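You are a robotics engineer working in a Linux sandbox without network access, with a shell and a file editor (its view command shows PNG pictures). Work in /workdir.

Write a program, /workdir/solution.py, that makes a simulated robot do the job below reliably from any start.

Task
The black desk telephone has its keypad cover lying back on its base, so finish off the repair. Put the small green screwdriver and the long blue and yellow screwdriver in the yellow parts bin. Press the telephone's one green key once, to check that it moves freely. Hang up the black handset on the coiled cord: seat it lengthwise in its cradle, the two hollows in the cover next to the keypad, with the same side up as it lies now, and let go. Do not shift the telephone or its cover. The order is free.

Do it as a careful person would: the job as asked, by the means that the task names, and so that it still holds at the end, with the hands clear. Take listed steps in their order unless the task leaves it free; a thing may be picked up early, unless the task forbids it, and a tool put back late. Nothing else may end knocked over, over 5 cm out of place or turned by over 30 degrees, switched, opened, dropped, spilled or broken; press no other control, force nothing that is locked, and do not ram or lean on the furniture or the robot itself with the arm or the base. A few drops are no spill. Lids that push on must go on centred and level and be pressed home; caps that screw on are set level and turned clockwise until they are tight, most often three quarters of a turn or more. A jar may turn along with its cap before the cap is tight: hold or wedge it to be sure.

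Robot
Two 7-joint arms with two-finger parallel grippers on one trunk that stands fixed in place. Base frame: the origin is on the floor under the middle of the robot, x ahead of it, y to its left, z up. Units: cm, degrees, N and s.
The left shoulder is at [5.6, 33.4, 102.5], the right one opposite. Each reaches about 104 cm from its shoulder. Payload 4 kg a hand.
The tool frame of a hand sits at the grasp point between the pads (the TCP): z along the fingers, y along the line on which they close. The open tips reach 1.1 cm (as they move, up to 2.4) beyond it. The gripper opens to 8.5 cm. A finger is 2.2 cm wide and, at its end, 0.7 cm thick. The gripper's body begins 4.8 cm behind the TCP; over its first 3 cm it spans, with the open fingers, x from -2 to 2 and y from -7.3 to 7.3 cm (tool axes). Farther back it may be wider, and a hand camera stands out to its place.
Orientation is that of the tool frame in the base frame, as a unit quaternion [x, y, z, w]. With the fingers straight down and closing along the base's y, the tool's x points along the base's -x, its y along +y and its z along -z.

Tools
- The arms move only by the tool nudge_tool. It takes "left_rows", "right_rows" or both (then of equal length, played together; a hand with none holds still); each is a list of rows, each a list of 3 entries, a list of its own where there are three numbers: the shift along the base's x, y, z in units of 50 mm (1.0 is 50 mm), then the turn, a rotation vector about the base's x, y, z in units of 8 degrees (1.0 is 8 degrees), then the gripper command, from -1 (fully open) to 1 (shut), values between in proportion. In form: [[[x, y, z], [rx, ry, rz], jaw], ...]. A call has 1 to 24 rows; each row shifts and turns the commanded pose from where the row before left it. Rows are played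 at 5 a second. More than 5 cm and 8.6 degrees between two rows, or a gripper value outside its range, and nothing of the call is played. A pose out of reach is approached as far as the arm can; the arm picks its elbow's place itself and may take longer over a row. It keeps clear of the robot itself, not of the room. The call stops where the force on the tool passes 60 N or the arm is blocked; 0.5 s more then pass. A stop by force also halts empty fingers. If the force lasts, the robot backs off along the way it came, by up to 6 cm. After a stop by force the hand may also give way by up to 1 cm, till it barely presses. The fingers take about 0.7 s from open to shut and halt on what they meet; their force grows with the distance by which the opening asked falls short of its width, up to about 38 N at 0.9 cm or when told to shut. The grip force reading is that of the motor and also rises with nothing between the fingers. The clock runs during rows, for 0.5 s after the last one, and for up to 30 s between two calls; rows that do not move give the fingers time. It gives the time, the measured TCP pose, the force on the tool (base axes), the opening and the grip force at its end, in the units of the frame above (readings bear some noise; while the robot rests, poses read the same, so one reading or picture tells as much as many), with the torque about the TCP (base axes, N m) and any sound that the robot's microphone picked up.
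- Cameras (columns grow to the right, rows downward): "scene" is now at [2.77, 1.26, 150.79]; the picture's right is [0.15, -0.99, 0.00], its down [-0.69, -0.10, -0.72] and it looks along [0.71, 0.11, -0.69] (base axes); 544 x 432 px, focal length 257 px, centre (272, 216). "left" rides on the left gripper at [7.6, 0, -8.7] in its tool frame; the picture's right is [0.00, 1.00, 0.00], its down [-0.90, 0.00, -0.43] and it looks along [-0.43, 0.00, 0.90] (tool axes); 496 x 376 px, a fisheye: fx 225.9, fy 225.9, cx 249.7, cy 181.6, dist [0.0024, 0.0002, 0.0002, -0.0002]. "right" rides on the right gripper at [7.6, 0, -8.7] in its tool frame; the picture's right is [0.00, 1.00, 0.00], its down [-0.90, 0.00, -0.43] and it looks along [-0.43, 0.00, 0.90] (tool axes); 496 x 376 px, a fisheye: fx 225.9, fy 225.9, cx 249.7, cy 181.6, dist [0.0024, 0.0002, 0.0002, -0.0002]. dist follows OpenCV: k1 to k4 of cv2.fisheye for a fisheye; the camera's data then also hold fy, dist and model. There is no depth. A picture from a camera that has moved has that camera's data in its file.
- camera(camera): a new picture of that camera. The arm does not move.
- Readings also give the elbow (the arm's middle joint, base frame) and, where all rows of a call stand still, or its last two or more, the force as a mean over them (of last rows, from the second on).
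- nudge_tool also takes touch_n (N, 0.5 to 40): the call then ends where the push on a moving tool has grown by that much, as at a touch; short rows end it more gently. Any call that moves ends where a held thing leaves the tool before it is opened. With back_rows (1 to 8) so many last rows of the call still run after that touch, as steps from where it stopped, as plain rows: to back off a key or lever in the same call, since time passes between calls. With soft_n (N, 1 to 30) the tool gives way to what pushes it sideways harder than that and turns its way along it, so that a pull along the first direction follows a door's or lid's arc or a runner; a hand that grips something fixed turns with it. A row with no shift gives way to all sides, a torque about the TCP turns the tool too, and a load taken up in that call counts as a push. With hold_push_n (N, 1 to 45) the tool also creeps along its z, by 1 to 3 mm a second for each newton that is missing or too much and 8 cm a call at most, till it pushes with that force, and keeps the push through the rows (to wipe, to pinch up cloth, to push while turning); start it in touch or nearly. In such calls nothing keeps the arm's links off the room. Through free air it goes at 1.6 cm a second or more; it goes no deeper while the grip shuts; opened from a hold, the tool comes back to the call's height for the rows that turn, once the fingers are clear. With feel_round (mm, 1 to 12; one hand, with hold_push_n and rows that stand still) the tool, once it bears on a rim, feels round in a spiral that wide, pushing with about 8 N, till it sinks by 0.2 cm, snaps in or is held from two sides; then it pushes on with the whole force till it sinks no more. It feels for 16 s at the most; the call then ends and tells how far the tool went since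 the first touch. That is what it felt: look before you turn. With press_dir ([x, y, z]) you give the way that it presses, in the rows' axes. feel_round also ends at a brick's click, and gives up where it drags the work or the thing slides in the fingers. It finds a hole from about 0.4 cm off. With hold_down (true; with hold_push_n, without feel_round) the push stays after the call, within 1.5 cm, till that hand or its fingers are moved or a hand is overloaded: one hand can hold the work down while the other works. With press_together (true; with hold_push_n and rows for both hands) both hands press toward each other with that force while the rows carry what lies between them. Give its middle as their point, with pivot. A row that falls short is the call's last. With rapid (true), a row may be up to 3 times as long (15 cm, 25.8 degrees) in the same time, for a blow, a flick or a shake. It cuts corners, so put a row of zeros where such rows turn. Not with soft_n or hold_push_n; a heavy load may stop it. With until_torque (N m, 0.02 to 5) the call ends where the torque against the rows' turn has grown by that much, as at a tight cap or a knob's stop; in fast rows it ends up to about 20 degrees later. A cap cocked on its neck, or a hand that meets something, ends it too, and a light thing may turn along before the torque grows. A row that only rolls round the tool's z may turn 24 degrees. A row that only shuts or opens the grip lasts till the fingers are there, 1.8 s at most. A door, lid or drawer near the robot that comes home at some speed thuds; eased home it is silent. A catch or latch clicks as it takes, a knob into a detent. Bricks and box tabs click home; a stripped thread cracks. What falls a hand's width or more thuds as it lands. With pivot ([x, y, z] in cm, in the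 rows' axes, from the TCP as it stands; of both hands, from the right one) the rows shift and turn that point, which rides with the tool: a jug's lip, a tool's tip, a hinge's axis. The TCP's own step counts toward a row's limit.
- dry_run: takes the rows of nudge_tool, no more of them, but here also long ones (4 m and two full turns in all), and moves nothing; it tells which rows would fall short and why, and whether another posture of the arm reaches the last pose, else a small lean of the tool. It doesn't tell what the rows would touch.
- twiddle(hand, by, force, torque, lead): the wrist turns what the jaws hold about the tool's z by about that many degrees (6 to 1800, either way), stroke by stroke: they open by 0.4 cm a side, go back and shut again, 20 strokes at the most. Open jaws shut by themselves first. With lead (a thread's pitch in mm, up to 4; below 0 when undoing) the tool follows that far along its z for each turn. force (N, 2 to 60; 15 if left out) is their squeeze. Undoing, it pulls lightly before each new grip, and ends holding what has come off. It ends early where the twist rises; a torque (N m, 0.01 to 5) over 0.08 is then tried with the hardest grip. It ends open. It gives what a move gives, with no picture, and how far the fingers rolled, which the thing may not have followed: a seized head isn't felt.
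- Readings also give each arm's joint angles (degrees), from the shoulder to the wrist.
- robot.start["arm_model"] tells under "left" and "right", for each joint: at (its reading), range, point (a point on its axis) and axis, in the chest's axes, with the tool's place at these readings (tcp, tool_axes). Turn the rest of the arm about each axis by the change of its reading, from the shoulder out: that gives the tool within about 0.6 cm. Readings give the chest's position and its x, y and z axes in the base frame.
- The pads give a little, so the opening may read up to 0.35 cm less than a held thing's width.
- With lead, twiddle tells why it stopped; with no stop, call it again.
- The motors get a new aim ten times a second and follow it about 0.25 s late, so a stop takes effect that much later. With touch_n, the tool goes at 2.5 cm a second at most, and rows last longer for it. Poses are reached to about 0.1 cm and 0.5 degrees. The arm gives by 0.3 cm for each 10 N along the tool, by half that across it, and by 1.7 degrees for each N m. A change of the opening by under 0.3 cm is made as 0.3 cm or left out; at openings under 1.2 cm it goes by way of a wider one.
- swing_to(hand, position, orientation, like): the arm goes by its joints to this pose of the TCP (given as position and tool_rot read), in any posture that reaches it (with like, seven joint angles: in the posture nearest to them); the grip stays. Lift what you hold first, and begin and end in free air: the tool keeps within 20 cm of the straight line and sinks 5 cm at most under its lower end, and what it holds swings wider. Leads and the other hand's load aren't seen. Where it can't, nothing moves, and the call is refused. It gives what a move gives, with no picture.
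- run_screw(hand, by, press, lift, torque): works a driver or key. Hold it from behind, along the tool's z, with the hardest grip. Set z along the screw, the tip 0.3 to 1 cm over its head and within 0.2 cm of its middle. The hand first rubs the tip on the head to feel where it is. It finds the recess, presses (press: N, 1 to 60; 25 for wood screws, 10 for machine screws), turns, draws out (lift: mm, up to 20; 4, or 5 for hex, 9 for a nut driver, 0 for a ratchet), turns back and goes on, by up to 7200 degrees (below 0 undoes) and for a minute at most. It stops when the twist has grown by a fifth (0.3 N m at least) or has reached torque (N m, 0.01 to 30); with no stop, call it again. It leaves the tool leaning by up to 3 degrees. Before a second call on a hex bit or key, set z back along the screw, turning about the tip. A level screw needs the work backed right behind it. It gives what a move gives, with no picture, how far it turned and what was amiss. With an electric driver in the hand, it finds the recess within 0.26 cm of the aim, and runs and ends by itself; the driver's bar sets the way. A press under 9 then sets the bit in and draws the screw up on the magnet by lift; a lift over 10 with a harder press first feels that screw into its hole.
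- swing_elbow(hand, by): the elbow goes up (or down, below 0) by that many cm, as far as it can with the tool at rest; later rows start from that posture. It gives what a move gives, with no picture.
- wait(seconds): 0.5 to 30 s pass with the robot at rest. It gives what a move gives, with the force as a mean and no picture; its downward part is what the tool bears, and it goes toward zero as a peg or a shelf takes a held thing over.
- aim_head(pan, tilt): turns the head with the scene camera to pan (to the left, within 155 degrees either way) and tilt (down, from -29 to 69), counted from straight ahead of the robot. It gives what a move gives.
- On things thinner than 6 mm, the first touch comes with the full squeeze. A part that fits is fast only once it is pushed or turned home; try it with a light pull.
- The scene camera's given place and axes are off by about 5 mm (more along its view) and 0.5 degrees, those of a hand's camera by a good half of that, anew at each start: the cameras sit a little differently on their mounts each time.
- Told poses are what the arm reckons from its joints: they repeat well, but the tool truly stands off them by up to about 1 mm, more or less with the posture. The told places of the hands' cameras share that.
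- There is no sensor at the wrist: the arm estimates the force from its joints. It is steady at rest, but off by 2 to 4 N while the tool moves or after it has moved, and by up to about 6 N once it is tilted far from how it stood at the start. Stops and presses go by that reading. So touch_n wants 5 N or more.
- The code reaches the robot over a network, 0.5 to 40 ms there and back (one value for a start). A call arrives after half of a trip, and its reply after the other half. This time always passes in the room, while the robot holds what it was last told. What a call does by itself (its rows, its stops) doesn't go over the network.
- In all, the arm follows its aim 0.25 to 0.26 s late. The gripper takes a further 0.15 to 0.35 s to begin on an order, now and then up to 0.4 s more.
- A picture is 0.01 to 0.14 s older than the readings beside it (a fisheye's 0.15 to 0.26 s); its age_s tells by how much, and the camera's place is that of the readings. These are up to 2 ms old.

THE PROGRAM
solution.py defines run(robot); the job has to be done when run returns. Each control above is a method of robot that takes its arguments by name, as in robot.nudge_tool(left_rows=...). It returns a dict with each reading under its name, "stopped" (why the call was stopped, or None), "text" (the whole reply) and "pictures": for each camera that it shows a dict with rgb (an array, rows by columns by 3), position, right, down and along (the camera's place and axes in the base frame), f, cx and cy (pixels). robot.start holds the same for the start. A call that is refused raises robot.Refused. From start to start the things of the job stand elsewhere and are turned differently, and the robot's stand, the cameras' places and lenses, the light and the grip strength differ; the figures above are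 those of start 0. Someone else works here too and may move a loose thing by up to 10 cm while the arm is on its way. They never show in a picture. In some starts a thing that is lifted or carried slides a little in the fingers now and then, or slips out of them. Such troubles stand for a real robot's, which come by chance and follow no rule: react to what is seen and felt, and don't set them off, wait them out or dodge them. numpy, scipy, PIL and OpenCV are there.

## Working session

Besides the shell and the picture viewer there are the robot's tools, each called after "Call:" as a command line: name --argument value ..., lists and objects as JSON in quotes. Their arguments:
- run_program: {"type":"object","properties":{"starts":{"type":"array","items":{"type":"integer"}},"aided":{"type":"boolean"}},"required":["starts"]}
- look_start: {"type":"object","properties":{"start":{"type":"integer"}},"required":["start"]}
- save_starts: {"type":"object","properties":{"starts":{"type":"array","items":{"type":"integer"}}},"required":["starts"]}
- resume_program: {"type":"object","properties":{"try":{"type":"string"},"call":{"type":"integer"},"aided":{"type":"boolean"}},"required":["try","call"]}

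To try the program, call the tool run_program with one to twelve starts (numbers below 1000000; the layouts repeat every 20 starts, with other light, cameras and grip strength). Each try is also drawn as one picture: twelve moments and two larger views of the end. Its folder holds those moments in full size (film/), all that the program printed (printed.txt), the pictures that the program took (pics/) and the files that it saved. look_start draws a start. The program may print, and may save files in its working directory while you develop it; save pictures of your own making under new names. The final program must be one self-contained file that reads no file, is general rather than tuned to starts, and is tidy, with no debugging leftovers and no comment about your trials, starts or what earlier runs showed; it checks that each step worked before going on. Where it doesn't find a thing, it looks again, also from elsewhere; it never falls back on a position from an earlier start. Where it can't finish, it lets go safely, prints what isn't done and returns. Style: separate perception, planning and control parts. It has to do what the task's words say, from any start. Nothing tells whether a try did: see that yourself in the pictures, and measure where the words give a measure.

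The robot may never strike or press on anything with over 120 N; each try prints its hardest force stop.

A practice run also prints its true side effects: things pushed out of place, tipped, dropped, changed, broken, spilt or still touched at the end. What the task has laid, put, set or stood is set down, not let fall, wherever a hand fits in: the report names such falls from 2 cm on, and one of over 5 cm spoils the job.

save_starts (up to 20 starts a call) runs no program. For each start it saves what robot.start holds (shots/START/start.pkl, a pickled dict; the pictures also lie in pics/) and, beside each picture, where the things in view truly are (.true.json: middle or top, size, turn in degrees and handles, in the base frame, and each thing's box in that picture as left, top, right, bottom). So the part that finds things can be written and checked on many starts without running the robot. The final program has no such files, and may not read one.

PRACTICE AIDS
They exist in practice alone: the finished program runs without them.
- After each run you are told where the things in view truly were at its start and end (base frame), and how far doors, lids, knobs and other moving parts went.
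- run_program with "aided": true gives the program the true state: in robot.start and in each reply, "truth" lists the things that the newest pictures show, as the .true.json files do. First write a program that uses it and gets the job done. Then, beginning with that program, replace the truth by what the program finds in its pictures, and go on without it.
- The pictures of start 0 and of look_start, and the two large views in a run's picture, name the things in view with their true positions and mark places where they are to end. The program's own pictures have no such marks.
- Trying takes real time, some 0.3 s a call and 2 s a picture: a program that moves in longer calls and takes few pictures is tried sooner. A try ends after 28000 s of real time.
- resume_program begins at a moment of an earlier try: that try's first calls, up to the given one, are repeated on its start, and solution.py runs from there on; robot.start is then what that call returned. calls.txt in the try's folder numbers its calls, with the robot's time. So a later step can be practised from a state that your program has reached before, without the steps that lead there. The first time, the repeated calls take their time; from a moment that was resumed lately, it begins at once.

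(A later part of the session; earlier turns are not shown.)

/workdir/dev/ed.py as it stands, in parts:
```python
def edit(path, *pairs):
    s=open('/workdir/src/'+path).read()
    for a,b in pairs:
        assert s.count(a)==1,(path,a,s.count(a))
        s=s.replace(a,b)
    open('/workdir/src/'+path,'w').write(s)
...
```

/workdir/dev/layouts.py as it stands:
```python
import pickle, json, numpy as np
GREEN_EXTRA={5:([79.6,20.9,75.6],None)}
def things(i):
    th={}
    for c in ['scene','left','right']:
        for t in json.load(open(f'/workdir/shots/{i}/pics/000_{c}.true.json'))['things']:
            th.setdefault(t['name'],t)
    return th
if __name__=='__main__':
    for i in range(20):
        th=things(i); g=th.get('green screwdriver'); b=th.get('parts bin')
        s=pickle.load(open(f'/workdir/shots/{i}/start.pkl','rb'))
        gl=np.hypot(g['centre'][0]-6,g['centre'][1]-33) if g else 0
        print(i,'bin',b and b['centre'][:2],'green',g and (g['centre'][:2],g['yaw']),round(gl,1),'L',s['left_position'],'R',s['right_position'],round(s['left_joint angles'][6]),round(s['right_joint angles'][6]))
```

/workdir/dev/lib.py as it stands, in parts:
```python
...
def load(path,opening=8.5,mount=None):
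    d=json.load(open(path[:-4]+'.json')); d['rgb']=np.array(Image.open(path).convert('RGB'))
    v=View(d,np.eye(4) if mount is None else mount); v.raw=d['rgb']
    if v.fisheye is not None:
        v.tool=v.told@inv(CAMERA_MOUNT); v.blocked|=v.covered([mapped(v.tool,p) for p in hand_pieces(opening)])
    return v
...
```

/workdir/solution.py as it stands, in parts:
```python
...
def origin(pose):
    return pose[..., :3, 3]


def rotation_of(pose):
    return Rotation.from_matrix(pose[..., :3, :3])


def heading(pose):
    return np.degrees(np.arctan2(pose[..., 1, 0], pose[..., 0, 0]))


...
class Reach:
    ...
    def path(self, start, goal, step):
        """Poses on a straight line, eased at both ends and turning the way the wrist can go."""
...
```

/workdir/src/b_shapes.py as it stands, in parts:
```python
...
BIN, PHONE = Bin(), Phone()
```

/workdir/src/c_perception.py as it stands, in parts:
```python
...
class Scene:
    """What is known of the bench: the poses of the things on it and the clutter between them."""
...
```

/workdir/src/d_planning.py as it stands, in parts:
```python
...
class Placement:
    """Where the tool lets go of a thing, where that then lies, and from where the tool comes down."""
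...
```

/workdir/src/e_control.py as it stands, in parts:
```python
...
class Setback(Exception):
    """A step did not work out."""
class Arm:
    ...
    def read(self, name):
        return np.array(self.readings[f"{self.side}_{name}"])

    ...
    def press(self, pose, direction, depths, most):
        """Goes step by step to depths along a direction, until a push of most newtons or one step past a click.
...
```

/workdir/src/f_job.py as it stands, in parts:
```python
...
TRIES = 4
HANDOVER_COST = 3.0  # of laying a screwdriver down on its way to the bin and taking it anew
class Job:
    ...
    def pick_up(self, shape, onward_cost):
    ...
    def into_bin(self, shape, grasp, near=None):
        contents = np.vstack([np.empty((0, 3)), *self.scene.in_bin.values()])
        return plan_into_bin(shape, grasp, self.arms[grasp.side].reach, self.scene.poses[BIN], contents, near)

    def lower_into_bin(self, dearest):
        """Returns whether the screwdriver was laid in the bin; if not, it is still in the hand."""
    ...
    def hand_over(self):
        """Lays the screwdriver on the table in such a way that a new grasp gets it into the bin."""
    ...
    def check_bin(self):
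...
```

```bash
cd /workdir && cat src/d_planning.py
```

```text
# ======================================================================================
# Planning: pure geometry, from the poses of things to poses of the hands
# ======================================================================================

APPROACH = 8.0  # from this height a hand goes straight down onto the table
OVER_RIM = BIN.HEIGHT + 1.0  # and from this one into the bin
SWING_LEVEL = TABLE + 19.0  # empty hands travel above this
RELEASE_GAP = 1.6
DEEPEST_BITE = 1.3


def penalty(margin, wanted, least=0.0):
    """0 for an ample margin, rising to 1 at the least one and infinite below that."""
    return np.where(margin < least, np.inf, np.clip((wanted - margin) / (wanted - least), 0, None) ** 2)


def lowest(poses, points):
    return (poses[..., 2, :3] @ points.T).min(-1) + poses[..., 2, 3]


class Reach:
    """An arm's postures with the elbow at its highest."""
    UPPER_ARM, FOREARM, HAND, LONGEST = 42.08, 31.43, 30.95, 72.8

    def __init__(self, side, shoulder):
        self.side, self.shoulder = side, np.asarray(shoulder, float)

    def solve(self, tool):
        """The joint angles as for a right arm, and the distance from shoulder to wrist."""
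        wrist = origin(tool) - self.HAND * tool[..., :3, 2] - self.shoulder
        distance = norm(wrist, axis=-1)
        azimuth = np.degrees(np.arctan2(wrist[..., 1], wrist[..., 0]))
        bend = np.arccos(np.clip((distance ** 2 - self.UPPER_ARM ** 2 - self.FOREARM ** 2)
                                 / (2 * self.UPPER_ARM * self.FOREARM), -1, 1))
        lift = np.arccos(wrist[..., 2] / distance) - np.arctan2(
            self.FOREARM * np.sin(bend), self.UPPER_ARM + self.FOREARM * np.cos(bend))
        rest = turn("y", -np.degrees(lift + bend)) @ turn("z", -azimuth) @ tool @ turn("z", 180.0)
        wrist_angles = (-np.arctan2(rest[..., 1, 2], rest[..., 0, 2]), np.arccos(np.clip(rest[..., 2, 2], -1, 1)),
                        -np.arctan2(rest[..., 2, 1], -rest[..., 2, 0]))
        return np.degrees(np.stack([np.radians(azimuth), lift, 0 * lift, bend, *wrist_angles], -1)), distance

    def joints(self, tool):
        sign = 1 if self.side == "right" else -1
        return self.solve(tool)[0] * (sign, 1, sign, 1, sign, 1, sign)

    def strain(self, tool):
        """How near the poses are to the arm's limits; infinite beyond them."""
        joints, distance = self.solve(tool)
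        return (penalty(self.LONGEST - distance, 2.0) + penalty(distance - 35.0, 5.0)
                + penalty(113.0 - joints[..., 5], 6.0) + penalty(joints[..., 5] - 20.0, 15.0)
                + penalty(100.0 - np.abs(joints[..., 4]), 20.0) + penalty(166.0 - np.abs(joints[..., 6]), 15.0))

    def strain_from_above(self, tool, height=APPROACH):
        return np.maximum(self.strain(tool), self.strain(shift(z=height) @ tool))

    def outward(self, point):
        return np.degrees(np.arctan2(point[1] - self.shoulder[1], point[0] - self.shoulder[0]))

    def raised(self, tool, level=SWING_LEVEL, points=hand_points(WIDE_OPEN)):
        """The pose above a tool pose at which the points clear a level, leaning as the reach calls for."""
        leans = np.arange(-20.0, 41.0, 2.0)
        frame = shift(*origin(tool)) @ turn("z", self.outward(origin(tool)))
        options = frame @ turn("y", -leans) @ inv(frame) @ tool
        options = shift(z=np.maximum(level - lowest(options, points), 0)) @ options
        excess = np.maximum(self.solve(options)[1] - self.LONGEST, 0)
        return options[np.argmin(np.minimum(self.strain(options), 8.0) + excess + np.abs(leans) / 20)]

    def tilt_and_spin(self, tool):
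        """An orientation as a tilt from the vertical and a spin that counts the wrist's winding."""
        across = np.cross((0, 0, -1), tool[:3, 2])
        tilt = across / max(norm(across), 1e-9) * np.arccos(np.clip(-tool[2, 2], -1, 1))
        spin = heading(Rotation.from_rotvec(-tilt).as_matrix() @ tool[:3, :3])
        wound = self.solve(tool)[0][[0, 4, 6]].sum()
        return np.r_[np.degrees(tilt), wound + wrapped(spin - wound)]

    def path(self, start, goal, step):
        """Poses on a straight line, eased at both ends and turning the way the wrist can go."""
        a, b = (np.r_[origin(pose), self.tilt_and_spin(pose)] for pose in (start, goal))
        if apart(start, goal)[1] < 20:
            b[6] = a[6] + wrapped(b[6] - a[6])
        strides = max(norm(b[:3] - a[:3]) / step, (norm(b[3:6] - a[3:6]) + abs(b[6] - a[6])) / 7.0)
        shares = np.linspace(0, 1, int(1.3 * strides) + 2)
        shares -= 0.3 * np.sin(2 * np.pi * shares) / (2 * np.pi)
        return np.array([twist(v[:6]) @ tool_pose((0, 0, 0), v[6]) for v in a + np.outer(shares, b - a)])


class Obstacles:
    """What stands on the table: the known things as boxes, and the clutter."""

    def __init__(self, scene, *left_out):
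        self.boxes = [(inv(pose @ shift(*np.add(low, high) / 2)), np.subtract(high, low) / 2)
                      for solid, pose in scene.poses.items() if solid not in left_out for low, high in solid.boxes]
        self.clutter = scene.clutter

    def gap(self, points):
        """The least distance to the boxes, for each set of points."""
        least = np.full(points.shape[:-2], np.inf)
        for frame, size in self.boxes:
            beyond = np.abs(mapped(frame, points)) - size
            distance = norm(np.maximum(beyond, 0), axis=-1) + np.minimum(beyond.max(-1), 0)
            least = np.minimum(least, distance.min(-1))
        return least

    def cost(self, points, wanted=1.0):
        overlap = (self.clutter.top(points) - points[..., 2]).max(-1)
        return 2 * penalty(self.gap(points), wanted, 0.1) + 0.4 * np.clip(overlap, 0, 3)


# ---- looking and pressing ----


def plan_view(reaches, target, obstacles, distance=30.0, swivel=0.0):
    """A hand and a pose, above the swing level, from which its camera looks steeply down at a point."""
    best = (np.inf, None, None)
    around, lean, roll = combinations(np.arange(-90, 91, 15), np.arange(10, 71, 5), np.arange(-30, 31, 10))
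    for reach in reaches:
        cameras = tool_pose(target, reach.outward(target) + around, lean, roll) @ CAMERA_MOUNT
        cameras[:, :3, 3] = target - distance * cameras[:, :3, 2]
        tools = cameras @ inv(CAMERA_MOUNT)
        tools[:, 2, 3] += np.maximum(SWING_LEVEL - lowest(tools, hand_points(WIDE_OPEN)), 0)
        sight_lines = np.linspace(target + (0, 0, 1), origin(tools @ CAMERA_MOUNT), 12, axis=1)
        slant = np.degrees(np.arccos(np.clip(-cameras[:, 2, 2], -1, 1)))
        cost = (reach.strain(tools) + (slant / 25) ** 2 + np.abs(around - swivel) / 45 + np.abs(roll) / 100
                + np.clip(3.0 - obstacles.gap(sight_lines), 0, 6))
        if cost.min() < best[0]:
            best = (cost.min(), reach.side, tools[np.argmin(cost)])
    return best[1:]


def plan_search(scene, solid):
    """Spots to look at for a thing: where it was last seen, then from there outward over the bench."""
    fixed = [origin(scene.poses[thing])[:2] for thing in (PHONE, BIN) if thing in scene.poses]
    middle = np.mean(fixed, 0) if fixed else np.array(WORK_AREA[:2])
    spots = [middle + offset for offset in itertools.product((0, 17, -17), repeat=2)]
    if solid in scene.poses:
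        last = mapped(scene.poses[solid], [getattr(solid, "body", np.zeros((1, 3)))[:, :3].mean(0)])[0, :2]
        spots = [last] + sorted(spots, key=lambda spot: norm(spot - last))
    return [np.r_[spot, TABLE] for spot in spots]


def plan_press(phone, reaches, obstacles):
    """A hand and its pose, in the green key's frame, with one corner of the shut fingertips on that key."""
    yaw, lean, roll = combinations(np.arange(0, 360, 15), (20, -20), (20, -20))
    tools = tool_pose((0, 0, 0), yaw, lean, roll)
    tips = np.stack(combinations(np.linspace(-1.1, 1.1, 15), np.linspace(-0.75, 0.75, 11), finger_reach(0)), -1)
    tips = mapped(tools, tips)
    corner = tips[np.arange(len(tools)), tips[..., 2].argmin(1)]
    tools, tips = shift(*-corner.T) @ tools, tips - corner[:, None]

    # The rest of the fingertips must stay above the cover and well above the other keys.
    keys = PHONE.KEYS - (*PHONE.KEYS[0, :2], 0, 0)
    beyond = (np.abs(tips[..., None, :2] - keys[:, :2]) - keys[:, 2:] / 2).max(-1)
    over_cover = np.where(beyond[..., 0] > 0, tips[..., 2], np.inf).min(1)
    over_keys = np.where(beyond[..., 1:].min(-1) < 0.3, tips[..., 2], np.inf).min(1)
    cost = penalty(over_cover, 0.35, 0.1) + 2 * penalty(over_keys, 2.5 * PHONE.KEY_TRAVEL, PHONE.KEY_TRAVEL)

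    placed = phone @ PHONE.GREEN_KEY @ tools
    cost += obstacles.cost(mapped(placed, hand_points(0.0)))
    costs = np.array([cost + reach.strain_from_above(placed) + reach.solve(placed)[1] / 100 for reach in reaches])
    hand, best = np.unravel_index(np.argmin(costs), costs.shape)
    return (reaches[hand].side, tools[best]) if np.isfinite(costs.min()) else (None, None)


# ---- taking ----


@dataclass
class Grasp:
    """A way to take a thing; hold is the thing's pose in the tool's frame once the fingers are shut on width."""
    side: str
    tool: np.ndarray
    opening: float
    width: float
    hold: np.ndarray
    style: tuple
    cost: float

    def entering(self, opening):
        return entering(self.tool, self.width, opening)


# Pairs of how far the hand stands off the thing's middle, and the gap at the nearer pad.
PLAIN_FIT = [(0.0, 0.7)]
WIDE_FITS = [(0.0, 1.3), (0.0, 0.8)]
TIGHT_FITS = PLAIN_FIT + [(0.0, 0.4)] + [(off * sign, 0.45) for off in (0.6, 1.2, 1.8, 2.4, 3.0) for sign in (1, -1)]


def entering(tool, width, opening):
    """The pose at which fingers at this opening come as far down as they will when shut on a width."""
    return tool @ shift(z=finger_reach(width) - finger_reach(opening))


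def higher_pad(tools, opening):
    """How far down the higher of the two pads comes."""
    corners = mapped(tools, mirrored(finger_outline(opening)[:1]))[..., 2]
    return np.minimum(corners[..., :2], corners[..., 2:]).max(-1)


def plan_grasps(shape, pose, reaches, obstacles, fits):
    """The best grasp of each style (hand, place on the thing, camera's side, lean)."""
    best = {}
    flip, lean, roll = combinations((0, 180), np.arange(-42, 43, 6), (0, 4, -4, 8, -8, 14, -14))
    along = turn("z", heading(pose))
    tilted = along @ turn("x", roll) @ turn("z", flip) @ tool_pose((0, 0, 0), 0, lean)
    for (grip, width), (off, slack) in itertools.product(shape.grips.items(), fits):
        opening = width + 2 * (abs(off) + slack)
        if opening > WIDE_OPEN:
            continue
        pushed = shift(*(off * along[:3, 1])) @ pose
        spot = origin(pushed @ shift(grip))
        tools = shift(*spot) @ tilted @ shift(z=-finger_reach(width))
        room = lowest(entering(tools, width, opening), hand_points(opening)) - TABLE - 0.2
        tools = tools @ shift(z=np.minimum(room / -tools[:, 2, 2], DEEPEST_BITE))
        entries = entering(tools, width, opening)
        cost = (3 * penalty(spot[2] - higher_pad(tools, width), min(0.7, 0.4 + width / 4), 0.15)
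                + penalty(spot[2] - higher_pad(entries, opening), 0.2, -0.3)
                + 0.1 * abs(grip - next(iter(shape.grips))) + 0.4 * (lean / 30) ** 2 + 0.1 * (roll / 10) ** 2
                + 0.4 * abs(off) + (fits[0][1] - slack))
        strains = [reach.strain_from_above(tools) for reach in reaches]
        usable = np.isfinite(cost + np.min(strains, 0))
        cost[usable] += obstacles.cost(mapped(entries[usable], hand_points(opening)))
        for reach, strain in zip(reaches, strains):
            for k in np.flatnonzero(np.isfinite(cost + strain)):
                style = (reach.side, grip, int(flip[k]), int(lean[k]))
                if style not in best or cost[k] + strain[k] < best[style].cost:
                    best[style] = Grasp(reach.side, tools[k], opening, width, inv(tools[k]) @ pushed,
                                        style, cost[k] + strain[k])
    return list(best.values())


def choose_grasp(grasps, onward_cost):
    """The grasp that is cheapest together with what follows it, and that total."""
    best, least = None, np.inf
    for grasp in sorted(grasps, key=lambda grasp: grasp.cost):
        if grasp.cost < least and (total := grasp.cost + onward_cost(grasp)) < least:
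            best, least = grasp, total
    return best, least


# ---- carrying and laying down ----


def plan_carry(reach, start, goal, points, obstacles):
    """The lowest way from above start to above goal on which the points of hand and load pass over everything."""
    for level in TABLE + np.arange(Clutter.HEIGHT + 1.0, OVER_RIM + 3.0):
        poses = reach.path(*(reach.raised(pose, level, points) for pose in (start, goal)), 2.5)
        poses[:, 2, 3] += np.maximum(level - lowest(poses, points), 0)
        if obstacles.gap(mapped(poses, points)).min() > 1.2:
            break
    return poses


def laid_down(shape, grasp, yaw, roll, floor):
    """Poses of a held screwdriver and of the tool, as low over a floor as the opening hand allows, and costs."""
    upright = grasp.hold @ turn("x", np.degrees(np.arctan2(grasp.hold[2, 1], -grasp.hold[2, 2])))
    things = shape.lying(0, 0, yaw, floor) @ turn("x", roll)
    tools = things @ inv(upright)
    hand = np.vstack([hand_points(grasp.width), hand_points(grasp.width + RELEASE_GAP)])
    drop = np.maximum(floor + 0.15 - lowest(tools, hand), 0.1)
    return shift(z=drop) @ things, shift(z=drop) @ tools, penalty(1.3 - drop, 1.1) + 0.2 * (roll / 20) ** 2


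@dataclass
class Placement:
    """Where the tool lets go of a thing, where that then lies, and from where the tool comes down."""
    cost: float = np.inf
    tool: np.ndarray = None
    thing: np.ndarray = None
    above: np.ndarray = None


def plan_into_bin(shape, grasp, reach, bin_pose, contents, near=None):
    """The best placement in the bin, clear of its walls and of the points of its contents."""
    yaw, roll = combinations(np.arange(0, 360, 4), np.arange(-30, 31, 5))
    things, tools, cost = laid_down(shape, grasp, yaw, roll, BIN.FLOOR)
    rod = np.vstack([shape.body[::6], shape.shaft[::-8]])
    hand = hand_points(grasp.width + RELEASE_GAP)
    radius = np.r_[rod[:, 3], np.zeros(len(hand))]
    x, y, z = np.moveaxis(np.concatenate([mapped(things, rod[:, :3]), mapped(tools, hand)], 1), -1, 0)

    # The range of shifts in the bin's frame that keep the screwdriver and the hand off the walls.
    inside, wall = z < OVER_RIM, BIN.INNER_X + 0.02 * z - radius
    left, right = np.where(inside, -wall - x, -np.inf).max(1), np.where(inside, wall - x, np.inf).min(1)
    behind_front = inside & ((z < BIN.FRONT_HEIGHT + 1.0) | (np.abs(x + (left + right)[:, None] / 2) > 4.0))
    front = np.where(behind_front, radius - BIN.INNER_Y - y, -np.inf).max(1)
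    back = np.where(inside, np.where(radius > 0, BIN.INNER_Y - radius, BIN.LEDGE_Y) - y, np.inf).min(1)
    spare_x, spare_y = np.minimum((right - left) / 2, 1.2), np.minimum((back - front) / 2, 1.2)
    cost = cost + 3 * penalty(spare_x, 1.0, 0.2) + 3 * penalty(spare_y, 0.9, 0.2)

    k, share_x, share_y = combinations(np.flatnonzero(np.isfinite(cost)), (0, 0.5, 1), (0, 0.5, 1))
    if not len(k):
        return Placement()
    spots = shift((left + spare_x)[k] + share_x * (right - left - 2 * spare_x)[k],
                  (front + spare_y)[k] + share_y * (back - front - 2 * spare_y)[k])
    things, tools = bin_pose @ spots @ things[k], bin_pose @ spots @ tools[k]
    cost = cost[k] + reach.strain_from_above(tools, OVER_RIM)
    if len(contents):
        fingertips = mirrored(finger_outline(grasp.width + RELEASE_GAP)[1:2])
        low = np.concatenate([mapped(things, rod[:, :3]), mapped(tools, fingertips)], 1)
        cost += 1.5 * penalty(norm(low[:, :, None, :2] - contents[:, :2], axis=-1).min((1, 2)), 2.5)
    if near is not None:
        cost += 0.03 * norm(origin(tools) - origin(near), axis=1) + 0.6 * rotation_of(inv(near) @ tools).magnitude()
    best = np.argmin(cost)

    # On its way in, the screwdriver has to pass the ledge of the back wall.
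    overhang = (mapped(inv(bin_pose) @ things[best], rod[:, :3])[:, 1] + rod[:, 3]).max() - BIN.LEDGE_Y
    sidestep = shift(*(-max(overhang + 0.7, 0.0) * bin_pose[:3, 1]))
    return Placement(cost[best], tools[best], things[best], sidestep @ shift(z=OVER_RIM) @ tools[best])


def plan_onto_table(shape, grasp, reach, obstacles, anchor, onward_cost):
    """The best placement on the bare table around an anchor, counting what it costs to go on from there."""
    yaw, roll = combinations(np.arange(0, 360, 15), (0, 10, -10, 20, -20))
    things, tools, cost = laid_down(shape, grasp, yaw, roll, TABLE)
    spots = plane_grid(shift(*anchor[:2]), 36.0, 2.0).reshape(-1, 3)
    spots = spots[obstacles.clutter.room(spots) > 1.0]
    spot, k = combinations(np.arange(len(spots)), np.flatnonzero(np.isfinite(cost)))
    things, tools = shift(*spots[spot].T) @ things[k], shift(*spots[spot].T) @ tools[k]
    cost = (cost[k] + reach.strain_from_above(tools) + 0.02 * norm(spots[spot] - anchor, axis=1)
            + penalty(obstacles.clutter.room(mapped(things, shape.body[::4, :3])).min(1), 4.0, 2.0)
            + penalty(obstacles.clutter.room(mapped(things, shape.shaft[::4, :3])).min(1), 1.5, 0.2))
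    best = Placement()
    for way in np.unique(yaw):
        options = np.flatnonzero((yaw[k] == way) & np.isfinite(cost))
        if not len(options):
            continue
        points = np.concatenate([mapped(things[options], shape.edges),
                                 mapped(tools[options], hand_points(grasp.width + RELEASE_GAP))], 1)
        totals = cost[options] + obstacles.cost(points, 3.0)
        option, total = options[np.argmin(totals)], totals.min()
        lying = shape.lying(*origin(things[option])[:2], way)
        if total < best.cost and (total := total + onward_cost(lying)) < best.cost:
            best = Placement(total, tools[option], lying, shift(z=APPROACH) @ tools[option])
    return best


def plan_onto_cradle(grasp, reach, phone, obstacles):
    """The handset's placement; turning it the long way round would draw its cord over the keys."""
    thing = phone @ PHONE.CRADLE
    tool = thing @ inv(grasp.hold)
    spin = reach.tilt_and_spin(tool)[3] - reach.tilt_and_spin(grasp.tool)[3]
    hand = mapped(tool, hand_points(grasp.width + RELEASE_GAP))
    cost = reach.strain_from_above(tool) + obstacles.cost(hand) + 10.0 * (abs(spin) > 190.0)
    return Placement(cost, tool, thing, shift(z=APPROACH) @ tool)
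```

```bash
cd /workdir && cat src/e_control.py src/f_job.py
```

```text
# ======================================================================================
# Control: the moves of the arms
# ======================================================================================

TOUCH = 10.0


class Setback(Exception):
    """A step did not work out."""


class Arm:
    """One arm; aim is the pose that it was last told, from which its next rows count."""

    def __init__(self, robot, side, readings):
        self.robot, self.side, self.readings = robot, side, readings
        joints = readings["arm_model"][side]["point"]
        shoulder = np.array([*joints[0][:2], joints[1][2]]) @ readings["chest axes"] + readings["chest position"]
        self.reach = Reach(side, shoulder)
        self.home = tool_pose(shoulder + (20.0, -7.0 * np.sign(shoulder[1]), 15.5), 0.0)
        self.aim, self.jaw = self.pose, -1.0
        self.mount_error, self.calibrated = np.eye(4), False

    def read(self, name):
        return np.array(self.readings[f"{self.side}_{name}"])

    @property
    def pose(self):
        return rigid(self.read("position"), Rotation.from_quat(self.read("tool_rot")))

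    @property
    def width(self):
        return float(self.read("grip_width"))

    def call(self, control, **arguments):
        """Runs a control and keeps its readings; returns why it was stopped, if it was."""
        try:
            self.readings.update(getattr(self.robot, control)(**arguments))
        except self.robot.Refused as refusal:
            raise Setback(f"the {self.side} arm refused a move: {refusal}") from refusal
        return self.readings["stopped"]

    def look(self):
        self.call("wait", seconds=0.5)
        view = View(self.robot.camera(camera=self.side)["pictures"][self.side], self.mount_error)
        return view.without([mapped(self.pose, piece) for piece in hand_pieces(self.width)])

    def play(self, rows, **options):
        return self.call("nudge_tool", **{f"{self.side}_rows": rows}, **options)

    def follow(self, poses, **options):
        """Plays the rows from the aim through these poses; returns whether they all ran."""
        rows = [[list((origin(b) - origin(a)) / 5.0), list(rotation_of(b @ inv(a)).as_rotvec(degrees=True) / 8.0),
                 self.jaw] for a, b in zip([self.aim, *poses], poses)]
        ran = not any(self.play(rows[first:first + 24], **options) for first in range(0, len(rows), 24))
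        self.aim = poses[-1] if ran else self.pose
        return ran

    def reaches(self, poses, **options):
        """Follows the poses; returns whether the tool arrived at the last."""
        distance, angle = apart(self.pose, poses[-1]) if self.follow(poses, **options) else (np.inf, np.inf)
        if distance > 0.5 or angle > 2.5:
            self.aim = self.pose
            return False
        return True

    def travel(self, poses):
        """Follows the poses through free air, keeping the elbow up."""
        for first in range(0, len(poses), 18):
            if not self.reaches(poses[first:first + 18]):
                raise Setback(f"the {self.side} arm did not get through: {self.readings['stopped'] or 'out of reach'}")
            if len(poses) > 9 and abs(self.read("joint angles")[2]) > 20.0:
                self.call("swing_elbow", hand=self.side, by=15.0)

    def glide(self, goal, step=2.5):
        if max(apart(self.aim, goal)) > 0.02:
            self.travel(self.reach.path(self.aim, goal, step)[1:])

    def feel_toward(self, goal):
        """Moves slowly, ending at a touch; returns how far the goal is still off."""
        self.reaches(self.reach.path(self.aim, goal, 0.5)[1:], touch_n=TOUCH)
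        return apart(self.pose, goal)[0]

    def press(self, pose, direction, depths, most):
        """Goes step by step to depths along a direction, until a push of most newtons or one step past a click.

        Returns whether it clicked, and the depth that the tool reached.
        """
        clicked, resting = False, self.read("wrist_force")
        for depth in depths:
            ran = self.follow([shift(*(depth * direction)) @ pose] * 3)
            done = clicked or not ran or (resting - self.read("wrist_force")) @ direction > most
            clicked |= "click" in self.readings["text"]
            if done:
                break
        return clicked, (origin(self.pose) - origin(pose)) @ direction

    def swing(self, goal):
        """Takes the empty hand through free air to a pose, into the posture with the elbow high."""
        stopped = self.call("swing_to", hand=self.side, position=list(origin(goal)),
                            orientation=list(rotation_of(goal).as_quat()), like=list(self.reach.joints(goal)))
        self.aim = self.pose
        if stopped:
            raise Setback(f"the {self.side} arm was stopped: {stopped}")

    def set_opening(self, opening):
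        jaw = float(np.clip(1.0 - 2.0 * opening / WIDE_OPEN, -1.0, 1.0))
        if jaw != self.jaw:
            self.jaw = jaw
            self.play([[[0, 0, 0], [0, 0, 0], jaw]] * 3)

    def withdraw(self, rise=APPROACH):
        """Takes the empty hand straight up and on to the swing level, and opens it there."""
        rise = min(rise, SWING_LEVEL - lowest(self.aim, hand_points(WIDE_OPEN)))
        if rise > 0.5:
            self.reaches(self.reach.path(self.aim, shift(z=rise) @ self.aim, 1.5)[1:])
            self.glide(self.reach.raised(self.aim), 3.5)
        self.set_opening(WIDE_OPEN)

    def park(self):
        if max(apart(self.pose, self.home)) > 2.0:
            self.withdraw()
            self.swing(self.home)

    def draw_in(self):
        """From wherever the hand stands at first, straight back to its place by the shoulder."""
        self.reaches(self.reach.path(self.aim, rigid(origin(self.home), rotation_of(self.aim)), 3.5)[1:])
        self.park()


@dataclass
class Load:
    """A thing in a hand."""
    arm: Arm
    shape: Shape
    grasp: Grasp

    @property
    def pose(self):
        return self.arm.pose @ self.grasp.hold

    @property
    def points(self):
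        return np.vstack([hand_points(self.grasp.width), mapped(self.grasp.hold, self.shape.edges)])

    @property
    def gripped(self):
        return self.arm.width > 0.4 * self.grasp.width


# ======================================================================================
# The job
# ======================================================================================

ROUNDS = 4
TRIES = 4
HANDOVER_COST = 3.0  # of laying a screwdriver down on its way to the bin and taking it anew


class Job:
    def __init__(self, robot):
        self.robot, readings = robot, dict(robot.start)
        self.arms = {side: Arm(robot, side, readings) for side in ("left", "right")}
        self.reaches = [arm.reach for arm in self.arms.values()]
        self.scene = Scene()
        self.load = None
        self.failed_grasps = []
        self.key_pressed = self.hung_up = False

    # ---- looking ----

    def bring(self, side, pose):
        """Swings one hand to a pose above the bench, with the other one parked."""
        for arm in self.arms.values():
            if arm.side != side:
                arm.park()
        arm = self.arms[side]
        arm.withdraw()
        if max(apart(arm.pose, pose)) > 1.0:
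            arm.swing(pose)
        return arm

    def look_at(self, target, *solids, reaches=None, **wishes):
        """Points a hand's camera at a spot, past all but the given things; returns the arm and its picture."""
        side, pose = plan_view(reaches or self.reaches, target, Obstacles(self.scene, *solids), **wishes)
        if side is None:
            raise Setback("no hand can look there")
        arm = self.bring(side, pose)
        return arm, arm.look()

    def survey(self):
        """Gets the arms out of the head camera's way and finds the large things with it."""
        for arm in self.arms.values():
            arm.draw_in()
        pan, tilt = self.robot.start["head pan, tilt"]
        for aside in (0, 20, -20):
            if aside:
                self.arms["left"].call("aim_head", pan=pan + aside, tilt=tilt)
            view = View(self.robot.camera(camera="scene")["pictures"]["scene"])
            if all([solid in self.scene.poses or self.scene.locate(view, solid) for solid in (PHONE, BIN, HANDSET)]):
                break

    def find(self, solid):
        """Has a hand's camera look at a thing from close by, searching the bench if need be."""
        for spot in plan_search(self.scene, solid):
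            for _ in range(2):
                try:
                    _, view = self.look_at(spot, solid)
                except Setback:
                    break
                shows = self.scene.locate(view, solid)
                for other in (BIN, HANDSET, BLUE, GREEN):
                    if other is not solid and self.on_table(other):
                        self.scene.locate(view, other)
                self.scene.map_clutter(view)
                if not shows:
                    break
                looked_at, spot = spot, plan_search(self.scene, solid)[0]
                if norm(spot - looked_at) < 8.0:
                    return
        raise Setback(f"the {solid.name} is not to be seen")

    def on_table(self, solid):
        return solid not in self.scene.in_bin and not (solid is HANDSET and self.hung_up)

    def measure_keypad(self, arm, view):
        mount_errors = self.scene.measure_keypad(arm.side, view)
        for side, mount_error in (mount_errors or {}).items():
            self.arms[side].mount_error = mount_error
        return mount_errors is not None

    def calibrate(self, arm):
        """Looks at the keypad from several sides, which tells how the hand's camera sits on its mount."""
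        if not arm.calibrated:
            for swivel, distance in ((-60.0, 25.0), (60.0, 25.0), (0.0, 36.0)):
                keypad = origin(self.scene.poses[PHONE] @ PHONE.KEYPAD)
                _, view = self.look_at(keypad, PHONE, reaches=[arm.reach], distance=distance, swivel=swivel)
                arm.calibrated |= self.measure_keypad(arm, view)

    def require(self, *solids):
        for solid in solids:
            if solid not in self.scene.poses:
                self.find(solid)

    # ---- taking and carrying ----

    def grasps(self, shape, pose, fits=None):
        fits = fits or (WIDE_FITS if shape is HANDSET else TIGHT_FITS)
        grasps = plan_grasps(shape, pose, self.reaches, Obstacles(self.scene, shape), fits)
        for grasp in grasps:
            grasp.cost += sum(np.less(apart(grasp.tool, failed), (0.7, 10.0)).all() for failed in self.failed_grasps)
        return grasps

    def refine(self, arm, shape, grasp):
        """The same style of grasp by a new picture, or None if the thing is no longer there."""
        before, view = self.scene.poses[shape], arm.look()
        if not self.scene.locate(view, shape) or np.greater(apart(self.scene.poses[shape], before), (2.5, 15.0)).any():
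            return None
        self.scene.locate(view, BIN)
        return next((new for new in self.grasps(shape, self.scene.poses[shape]) if new.style == grasp.style), None)

    def hover_over(self, shape, onward_cost):
        """Brings a hand straight above a thing; returns the grasp, or None if it has to be planned anew."""
        self.find(shape)
        grasp, _ = choose_grasp(self.grasps(shape, self.scene.poses[shape]), onward_cost)
        if grasp is None:
            raise Setback(f"no hand can take the {shape.name} where it lies")
        arm = self.arms[grasp.side]
        self.calibrate(arm)
        self.bring(arm.side, arm.reach.raised(grasp.tool))
        for _ in range(2):
            if (grasp := self.refine(arm, shape, grasp)) is None:
                return None
            arm.glide(shift(z=APPROACH) @ grasp.tool)
        return grasp

    def close_on(self, shape, grasp):
        """Goes down around a thing and shuts the fingers; returns whether they hold it."""
        arm, expected = self.arms[grasp.side], self.scene.poses[shape]
        arm.set_opening(grasp.opening)
        if arm.feel_toward(grasp.entering(grasp.opening)) > 0.35:
            self.failed_grasps.append(grasp.tool)
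            return False
        seen, fit = refit_lying(arm.look(), shape, expected)
        if fit < 0.5 or apart(seen, expected)[0] > 1.2:
            return False
        for opening in np.arange(grasp.opening - 1.2, grasp.width + 1.4, -1.2):
            arm.glide(grasp.entering(opening))
            arm.set_opening(opening)
        arm.glide(grasp.tool)
        arm.set_opening(0.0)
        if abs(arm.width - grasp.width) < min(0.5, 0.6 * grasp.width):
            return True
        self.failed_grasps.append(grasp.tool)
        arm.set_opening(grasp.opening)
        return False

    def pick_up(self, shape, onward_cost):
        for _ in range(TRIES):
            grasp = self.hover_over(shape, onward_cost)
            if grasp is not None and self.close_on(shape, grasp):
                break
        else:
            raise Setback(f"the fingers did not get hold of the {shape.name}")
        arm = self.arms[grasp.side]
        self.load = Load(arm, shape, grasp)
        del self.scene.poses[shape]
        arm.glide(shift(z=APPROACH) @ grasp.tool, 1.5)
        self.look_at_load()

    def look_at_load(self):
        """Sees how the thing now sits in the fingers; returns the picture without it."""
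        load = self.load
        view = load.arm.look()
        pose = fit_held(view, load.shape, load.pose) if load.gripped else None
        if pose is None:
            raise Setback(f"the {load.shape.name} has slipped")
        load.grasp.hold = inv(load.arm.pose) @ pose
        return view.without(pieces_of(load.shape, pose))

    def carry(self, goal):
        arm = self.load.arm
        poses = plan_carry(arm.reach, arm.aim, goal, self.load.points, Obstacles(self.scene))
        arm.glide(poses[0], 2.0)
        arm.travel(poses[1:])
        arm.glide(goal, 2.0)

    def let_go(self, rise=APPROACH):
        load, self.load = self.load, None
        load.arm.set_opening(load.grasp.width + RELEASE_GAP)
        load.arm.withdraw(rise)

    def lay_on_table(self, tool):
        load = self.load
        self.carry(shift(z=APPROACH) @ tool)
        load.arm.feel_toward(tool)
        self.scene.poses[load.shape] = load.shape.lying(*origin(load.pose)[:2], heading(load.pose))
        self.let_go()

    def recover(self):
        """After a setback: a thing still in the hand goes back to where it was taken, and the hands go up."""
        load = self.load
        if load is not None:
            with contextlib.suppress(Setback):
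                if load.gripped:
                    self.lay_on_table(load.grasp.tool)
            if self.load is not None:
                self.scene.poses[load.shape] = load.shape.lying(*origin(load.pose)[:2], heading(load.pose))
                if load.gripped:
                    load.arm.feel_toward(shift(z=TABLE - lowest(load.arm.aim, load.points)) @ load.arm.aim)
                self.load = None
                load.arm.set_opening(load.grasp.width + RELEASE_GAP)
        for arm in self.arms.values():
            with contextlib.suppress(Setback):
                arm.withdraw(OVER_RIM)

    # ---- the key ----

    def press_key(self):
        self.require(PHONE)
        side, _ = plan_press(self.scene.poses[PHONE], self.reaches, Obstacles(self.scene, PHONE))
        if side is None:
            raise Setback("the green key is out of reach")
        arm = self.arms[side]
        self.calibrate(arm)
        _, on_key = plan_press(self.scene.poses[PHONE], [arm.reach], Obstacles(self.scene, PHONE))
        if on_key is None or not arm.calibrated:
            raise Setback("the green key cannot be aimed at")

        def over_key(height):
            return self.scene.poses[PHONE] @ PHONE.GREEN_KEY @ shift(z=height) @ on_key

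        self.bring(side, arm.reach.raised(over_key(0.0)))
        arm.glide(over_key(5.0))
        if not self.measure_keypad(arm, arm.look()):
            raise Setback("the keypad does not show from close by")
        arm.set_opening(0.0)
        arm.glide(over_key(0.6), 1.5)
        inward = origin(over_key(-1.0)) - origin(over_key(0.0))
        self.key_pressed, _ = arm.press(over_key(0.0), inward, np.arange(-0.15, 1.0, 0.15), 8.0)
        arm.withdraw()
        if not self.key_pressed:
            raise Setback("the green key did not click")

    # ---- the screwdrivers ----

    def into_bin(self, shape, grasp, near=None):
        contents = np.vstack([np.empty((0, 3)), *self.scene.in_bin.values()])
        return plan_into_bin(shape, grasp, self.arms[grasp.side].reach, self.scene.poses[BIN], contents, near)

    def lower_into_bin(self, dearest):
        """Returns whether the screwdriver was laid in the bin; if not, it is still in the hand."""
        load, arm = self.load, self.load.arm
        plan = self.into_bin(load.shape, load.grasp)
        if plan.cost > dearest:
            return False
        self.carry(plan.above)
        for _ in range(TRIES):
            view = self.look_at_load()
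            if not self.scene.locate(view, BIN):
                return False
            before, plan = plan, self.into_bin(load.shape, load.grasp, plan.tool)
            if plan.cost > dearest + 1.5:
                return False
            self.carry(plan.above)
            if np.greater(apart(plan.tool, before.tool), (3.0, 15.0)).any():
                continue
            past_ledge = shift(z=APPROACH - OVER_RIM) @ plan.above
            way_in = (past_ledge, shift(z=APPROACH) @ plan.tool)
            if all(arm.feel_toward(pose) < 0.5 for pose in way_in) and arm.feel_toward(plan.tool) < 1.2:
                self.let_go(OVER_RIM)
                return True
            arm.glide(shift(z=max(origin(past_ledge)[2] - origin(arm.aim)[2], 0.0)) @ arm.aim, 1.0)
            arm.glide(past_ledge, 1.0)
            arm.glide(plan.above, 1.0)
        return False

    def hand_over(self):
        """Lays the screwdriver on the table in such a way that a new grasp gets it into the bin."""
        load, costs = self.load, {}

        def to_bin(grasp):
            if grasp.style not in costs:
                costs[grasp.style] = self.into_bin(load.shape, grasp).cost
            return costs[grasp.style]

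        plan = plan_onto_table(load.shape, load.grasp, load.arm.reach, Obstacles(self.scene),
                               origin(self.scene.poses[BIN]) * (1, 1, 0),
                               lambda lying: choose_grasp(self.grasps(load.shape, lying, PLAIN_FIT), to_bin)[1])
        if plan.tool is None:
            raise Setback(f"there is no room to lay the {load.shape.name} down")
        self.lay_on_table(plan.tool)

    def check_bin(self):
        for _ in range(2):
            _, view = self.look_at(origin(self.scene.poses[BIN]), BIN, distance=36.0)
            if self.scene.locate(view, BIN):
                self.scene.look_into_bin(view)
                self.scene.map_clutter(view)
                for shape in self.scene.in_bin:
                    self.scene.poses.pop(shape, None)
                return
            self.find(BIN)
        raise Setback("the inside of the bin is not to be seen")

    def stow(self, shape):
        self.require(PHONE, BIN)
        for attempt in range(TRIES):
            self.check_bin()
            if shape in self.scene.in_bin:
                return
            dearest = HANDOVER_COST + attempt
            self.pick_up(shape, lambda grasp: min(self.into_bin(shape, grasp).cost, dearest))
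            if not self.lower_into_bin(dearest + 0.5):
                self.hand_over()
        raise Setback(f"the {shape.name} did not get into the bin")

    # ---- the handset ----

    def onto_cradle(self, grasp):
        reach = self.arms[grasp.side].reach
        return plan_onto_cradle(grasp, reach, self.scene.poses[PHONE], Obstacles(self.scene, HANDSET))

    def hang_up(self):
        self.require(PHONE)
        self.pick_up(HANDSET, lambda grasp: self.onto_cradle(grasp).cost)
        load, arm = self.load, self.load.arm
        for _ in range(TRIES):
            # Beside the telephone the handset stands out against the table, and the keypad shows.
            beside = shift(*(-9.0 * self.scene.poses[PHONE][:3, 0]))
            self.carry(beside @ self.onto_cradle(load.grasp).above)
            self.measure_keypad(arm, self.look_at_load())
            plan = self.onto_cradle(load.grasp)
            self.carry(plan.above)
            if arm.feel_toward(shift(z=0.9) @ plan.tool) < 0.3:
                clicked, depth = arm.press(plan.tool, np.array((0, 0, -1.0)), np.arange(-0.6, 1.3, 0.2), 6.0)
                if clicked:
                    self.hung_up = True
                    self.let_go()
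                    return
            arm.glide(shift(z=APPROACH) @ arm.aim, 1.5)
        raise Setback("the handset did not settle on the hook")

    def check_cradle(self):
        _, view = self.look_at(origin(self.scene.poses[PHONE] @ PHONE.KEYPAD), PHONE, distance=28.0)
        self.hung_up = shows_hung_up(view, self.scene.poses[PHONE])

    # ---- all of it ----

    def open_steps(self):
        steps = (("press the green key", self.key_pressed, self.press_key),
                 ("put the blue screwdriver in the bin", BLUE in self.scene.in_bin, lambda: self.stow(BLUE)),
                 ("put the green screwdriver in the bin", GREEN in self.scene.in_bin, lambda: self.stow(GREEN)),
                 ("hang up the handset", self.hung_up, self.hang_up))
        return {name: step for name, done, step in steps if not done}

    def attempt(self, name, step):
        try:
            step()
        except Setback as setback:
            print(f"Could not {name}: {setback}")
            with contextlib.suppress(Setback):
                self.recover()

    def work(self):
        self.attempt("survey the bench", self.survey)
        for _ in range(ROUNDS):
            for name, step in self.open_steps().items():
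                self.attempt(name, step)
            if self.hung_up:
                self.attempt("check the cradle", self.check_cradle)
            if not self.open_steps():
                break
        for arm in self.arms.values():
            self.attempt("park an arm", arm.park)
        print("Not done: " + "; ".join(self.open_steps()) if self.open_steps() else "Done.")


def run(robot):
    Job(robot).work()
```

```bash
cd /workdir && cat dev/ed.py dev/lib.py && ls dev runs && cat runs/009*/calls.txt | head -30 && ls runs/009* 
```

```text
def edit(path, *pairs):
    s=open('/workdir/src/'+path).read()
    for a,b in pairs:
        assert s.count(a)==1,(path,a,s.count(a))
        s=s.replace(a,b)
    open('/workdir/src/'+path,'w').write(s)
def between(path,a,b,new):
    s=open('/workdir/src/'+path).read(); i=s.index(a); j=s.index(b,i); open('/workdir/src/'+path,'w').write(s[:i]+new+s[j:])
import sys, json, time, glob, os
sys.path.insert(0,'/workdir/dev')
from PIL import Image
for _f in ('a_geometry','b_shapes','c_perception','d_planning'):
    exec(compile(open(f'/workdir/src/{_f}.py').read(),_f,'exec'))
from layouts import things
np.set_printoptions(precision=2,suppress=True,linewidth=190)
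def layout(i):
    th=things(i%20); b=th['parts bin']['centre']
    B=shift(b[0],b[1],TABLE)@turn('z',-45); C=B@shift(17.71,-27.73)
    P=C@shift(5.3,1.15); blue=BLUE.lying(*origin(C@shift(17.36,5.52))[:2],-141); H=HANDSET.lying(*origin(C@shift(-20.84,3.02))[:2],-104)
    g=th.get('green screwdriver',{'centre':[79.6,20.9],'yaw':5}); G=GREEN.lying(*g['centre'][:2],g['yaw'])
    return B,P,blue,H,G
def load(path,opening=8.5,mount=None):
    d=json.load(open(path[:-4]+'.json')); d['rgb']=np.array(Image.open(path).convert('RGB'))
    v=View(d,np.eye(4) if mount is None else mount); v.raw=d['rgb']
    if v.fisheye is not None:
        v.tool=v.told@inv(CAMERA_MOUNT); v.blocked|=v.covered([mapped(v.tool,p) for p in hand_pieces(opening)])
    return v
def draw(v,items=(),masks=(),scale=1.0):
    im=cv2.resize(v.raw,None,fx=scale,fy=scale,interpolation=cv2.INTER_CUBIC); im=(255*(im/255.)**0.75).astype(np.uint8)
    def outline(m,c):
        m=cv2.resize(m.astype(np.uint8),im.shape[1::-1],interpolation=cv2.INTER_NEAREST); im[(m>0)&(cv2.erode(m,np.ones((3,3)))==0)]=c
    outline(v.blocked,(255,0,255))
    for m in masks: outline(m,(0,255,255))
    for solid,pose in items:
        if pose is None: continue
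        px=v.pixels.reshape(-1,2); k=close_by(v,solid,pose,px,2.5); m=np.zeros(len(px),bool); m[k]=solid.gaps(pose,v.eye,v.rays(px[k]))<0; outline(m.reshape(v.blocked.shape),(255,0,0))
    return im
def montage(ims,cols,out='/workdir/view/a.png'):
    h=max(i.shape[0] for i in ims); w=max(i.shape[1] for i in ims); M=np.zeros((h*((len(ims)+cols-1)//cols),w*cols,3),np.uint8)
    for k,i in enumerate(ims): M[k//cols*h:k//cols*h+i.shape[0],k%cols*w:k%cols*w+i.shape[1]]=i
    Image.fromarray(M).save(out)
def err(p,t):
    if p is None: return 'None'
    d=inv(t)@p; return '(%.2f %.2f %.2f|%.1f)'%(*origin(d),heading(d))
dev:
colstat.py
ed.py
geo.py
kin.py
layouts.py
lib.py
m1.py
m2.py
m3.py
m4.py
m5.py
m6.py
mont.py
motion.py
mount2L.npy
mounts2.npz
phys1.py
plantest.py
summ.py
t1.py
t2.py
t3.py
t4.py
t5.py
t6.py
t7.py
t8.py

runs:
002_start5
003_start0
004_start2
005_start2
006_start5
007_start5
008_start2
009_start2
1 2.2 s nudge_tool
2 12.4 s swing_to
3 14.4 s nudge_tool
4 24.9 s swing_to
5 25.9 s wait
6 26.0 s camera
7 30.2 s swing_to
8 31.3 s wait
9 31.3 s camera
10 33.4 s nudge_tool
11 35.1 s nudge_tool
12 36.2 s wait
13 36.2 s camera
14 37.3 s nudge_tool
15 38.5 s nudge_tool
16 39.6 s nudge_tool
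17 40.7 s nudge_tool
18 41.8 s nudge_tool
19 43.0 s nudge_tool
20 44.1 s nudge_tool
21 45.1 s wait
22 45.1 s camera
23 46.6 s nudge_tool
24 48.6 s nudge_tool
25 49.6 s wait
26 49.6 s camera
27 54.4 s swing_to
28 57.4 s swing_to
29 58.4 s wait
30 58.4 s camera
calls.txt
film
film.png
pics
printed.txt
solution.py
```

```bash
cd /workdir && cat > dev/hooks.py <<'EOF'


# ---- development logging (not part of the final file) ----
import time as _time, traceback as _tb, functools as _ft
_depth = [0]
def _p(*a): print("  " * _depth[0] + " ".join(str(x) for x in a), flush=True)
def _ps(p):
    if p is None: return "None"
    return "(%.2f %.2f %.2f|yaw %.1f pitch %.1f)" % (*origin(p), heading(p), -np.degrees(np.arcsin(np.clip(p[2, 0], -1, 1))))
def _fmt(x):
    if isinstance(x, np.ndarray) and x.shape == (4, 4): return _ps(x)
    if isinstance(x, np.ndarray): return str(np.round(x, 1).tolist()) if x.size < 8 else "array%s" % (x.shape,)
    if isinstance(x, Grasp): return "Grasp%s open %.1f cost %.2f tool %s" % (x.style, x.opening, x.cost, _ps(x.tool))
    if isinstance(x, Placement): return "Placement(%.2f tool %s thing %s)" % (x.cost, _ps(x.tool), _ps(x.thing))
    if hasattr(x, "name"): return x.name
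    if isinstance(x, Arm): return x.side
    if isinstance(x, tuple): return "(" + ", ".join(_fmt(y) for y in x) + ")"
    if isinstance(x, (float, np.floating)): return "%.2f" % x
    if isinstance(x, (bool, np.bool_, int, str, type(None))): return str(x)
    return type(x).__name__
def _trace(cls, name):
    f = getattr(cls, name)
    @_ft.wraps(f)
    def g(self, *a, **k):
        _p(">", name, *[_fmt(x) for x in a]); _depth[0] += 1
        try:
            r = f(self, *a, **k)
        except Setback as e:
            _depth[0] -= 1; _p("! %s: %s" % (name, e)); raise
        _depth[0] -= 1
        if r is not None: _p("<", name, _fmt(r))
        return r
    setattr(cls, name, g)
for _n, _f in list(vars(Job).items()):
    if callable(_f) and _n not in ("__init__", "on_table", "grasps", "into_bin", "onto_cradle", "open_steps", "attempt", "work", "require", "bring", "look_at"):
        _trace(Job, _n)
_trace(Arm, "press"); _trace(Arm, "feel_toward")
_locate = Scene.locate
def _loc(self, view, solid, *a, **k):
    r = _locate(self, view, solid, *a, **k)
    _p("  locate", solid.name, _ps(self.poses[solid]) if r else None); return r
Scene.locate = _loc
_mk = Scene.measure_keypad
def _mkp(self, side, view):
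    r = _mk(self, side, view)
    if r: _p("  phone", _ps(self.poses[PHONE]), "keys", len(self.sightings[-1][2]), {s: np.round(np.r_[origin(m), rotation_of(m).as_rotvec(degrees=True)], 2).tolist() for s, m in r.items()})
    return r
Scene.measure_keypad = _mkp
_lib = Scene.look_into_bin
def _libp(self, view):
    _lib(self, view); _p("  in bin", {s.name: (len(p), np.round(p.mean(0), 1).tolist()) for s, p in self.in_bin.items()})
Scene.look_into_bin = _libp
def _wrap_fn(name, show):
    f = globals()[name]
    def g(*a, **k):
        t = _time.process_time(); r = f(*a, **k); _p("  %s [%.1fs]" % (name, _time.process_time() - t), show(r, a)); return r
    globals()[name] = g
_wrap_fn("fit_held", lambda r, a: "told %s fitted %s rel %s" % (_ps(a[2]), _ps(r), None if r is None else _ps(inv(a[2]) @ r)))
_wrap_fn("plan_onto_table", lambda r, a: _fmt(r))
_lower = Job.into_bin
def _ib(self, shape, grasp, near=None):
    r = _lower(self, shape, grasp, near)
    if self.load is not None and grasp is self.load.grasp: _p("  into_bin", _fmt(r))
    return r
Job.into_bin = _ib

class _Spy:
    def __init__(self, robot):
        self._r, self._n, self._pic = robot, 0, 0
        self.start, self.Refused = robot.start, robot.Refused
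    def __getattr__(self, name):
        f = getattr(self._r, name)
        def g(**k):
            self._n += 1
            r = f(**k)
            side = k.get("hand") or ("left" if "left_rows" in k else "right" if "right_rows" in k else None)
            s = "#%d %s" % (self._n, name)
            if name == "camera": s += " " + k["camera"]
            if side:
                rows = k.get(side + "_rows")
                s += " %s t=%.0f" % (side[0].upper(), r["clock"]) + (" rows %d" % len(rows) if rows else "")
                s += " at %s F %s w %.2f" % (np.round(r[side + "_position"], 2).tolist(), np.round(r[side + "_wrist_force"], 1).tolist(), r[side + "_grip_width"])
                s += " j3 %.0f" % r[side + "_joint angles"][2]
            if r.get("stopped"): s += " STOPPED " + str(r["stopped"])
            heard = [l for l in r.get("text", "").splitlines() if "heard" in l]
            if heard: s += " " + " ".join(heard)
            if name != "wait" or heard: _p(s)
            return r
        return g

_run = run
def run(robot):
    t = _time.process_time()
    try:
        _run(_Spy(robot))
    except Exception:
        print(_tb.format_exc())
    print("cpu %.0f s" % (_time.process_time() - t))
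EOF
cat > dev/build.sh <<'EOF'
#!/bin/bash
cd /workdir
if [ "$1" = final ]; then cat src/[a-f]_*.py > solution.py; else cat src/[a-f]_*.py dev/hooks.py > solution.py; fi
python -c "import ast,sys; ast.parse(open('solution.py').read())" && python -c "import solution" && wc -l solution.py
EOF
chmod +x dev/build.sh
python - <<'EOF'
import sys; sys.path.insert(0,'dev')
from ed import *
edit('f_job.py',
("""        for attempt in range(TRIES):
            self.check_bin()
            if shape in self.scene.in_bin:
                return
            dearest = HANDOVER_COST + attempt
            self.pick_up(shape, lambda grasp: min(self.into_bin(shape, grasp).cost, dearest))
            if not self.lower_into_bin(dearest + 0.5):
                self.hand_over()
        raise Setback(f"the {shape.name} did not get into the bin")
""","""        if not self.scene.in_bin:
            self.check_bin()
        for attempt in range(TRIES):
            if shape in self.scene.in_bin:
                return
            dearest = HANDOVER_COST + attempt
            self.pick_up(shape, lambda grasp: min(self.into_bin(shape, grasp).cost, dearest))
            if self.lower_into_bin(dearest + 0.5):
                self.check_bin()
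            else:
                self.hand_over()
"""),
("""                clicked, depth = arm.press(plan.tool, np.array((0, 0, -1.0)), np.arange(-0.6, 1.3, 0.2), 6.0)
                if clicked:
""","""                if arm.press(plan.tool, np.array((0, 0, -1.0)), np.arange(-0.6, 1.3, 0.2), 6.0):
"""),
("self.key_pressed, _ = arm.press","self.key_pressed = arm.press"))
edit('e_control.py',
("""        \"\"\"Goes step by step to depths along a direction, until a push of most newtons or one step past a click.

        Returns whether it clicked, and the depth that the tool reached.
        \"\"\"
""","""        \"\"\"Steps to depths along a direction, up to a push of most newtons or just past a click; returns the latter.\"\"\"
"""),
("return clicked, (origin(self.pose) - origin(pose)) @ direction","return clicked"))
EOF
dev/build.sh
```

```text
1684 solution.py
```

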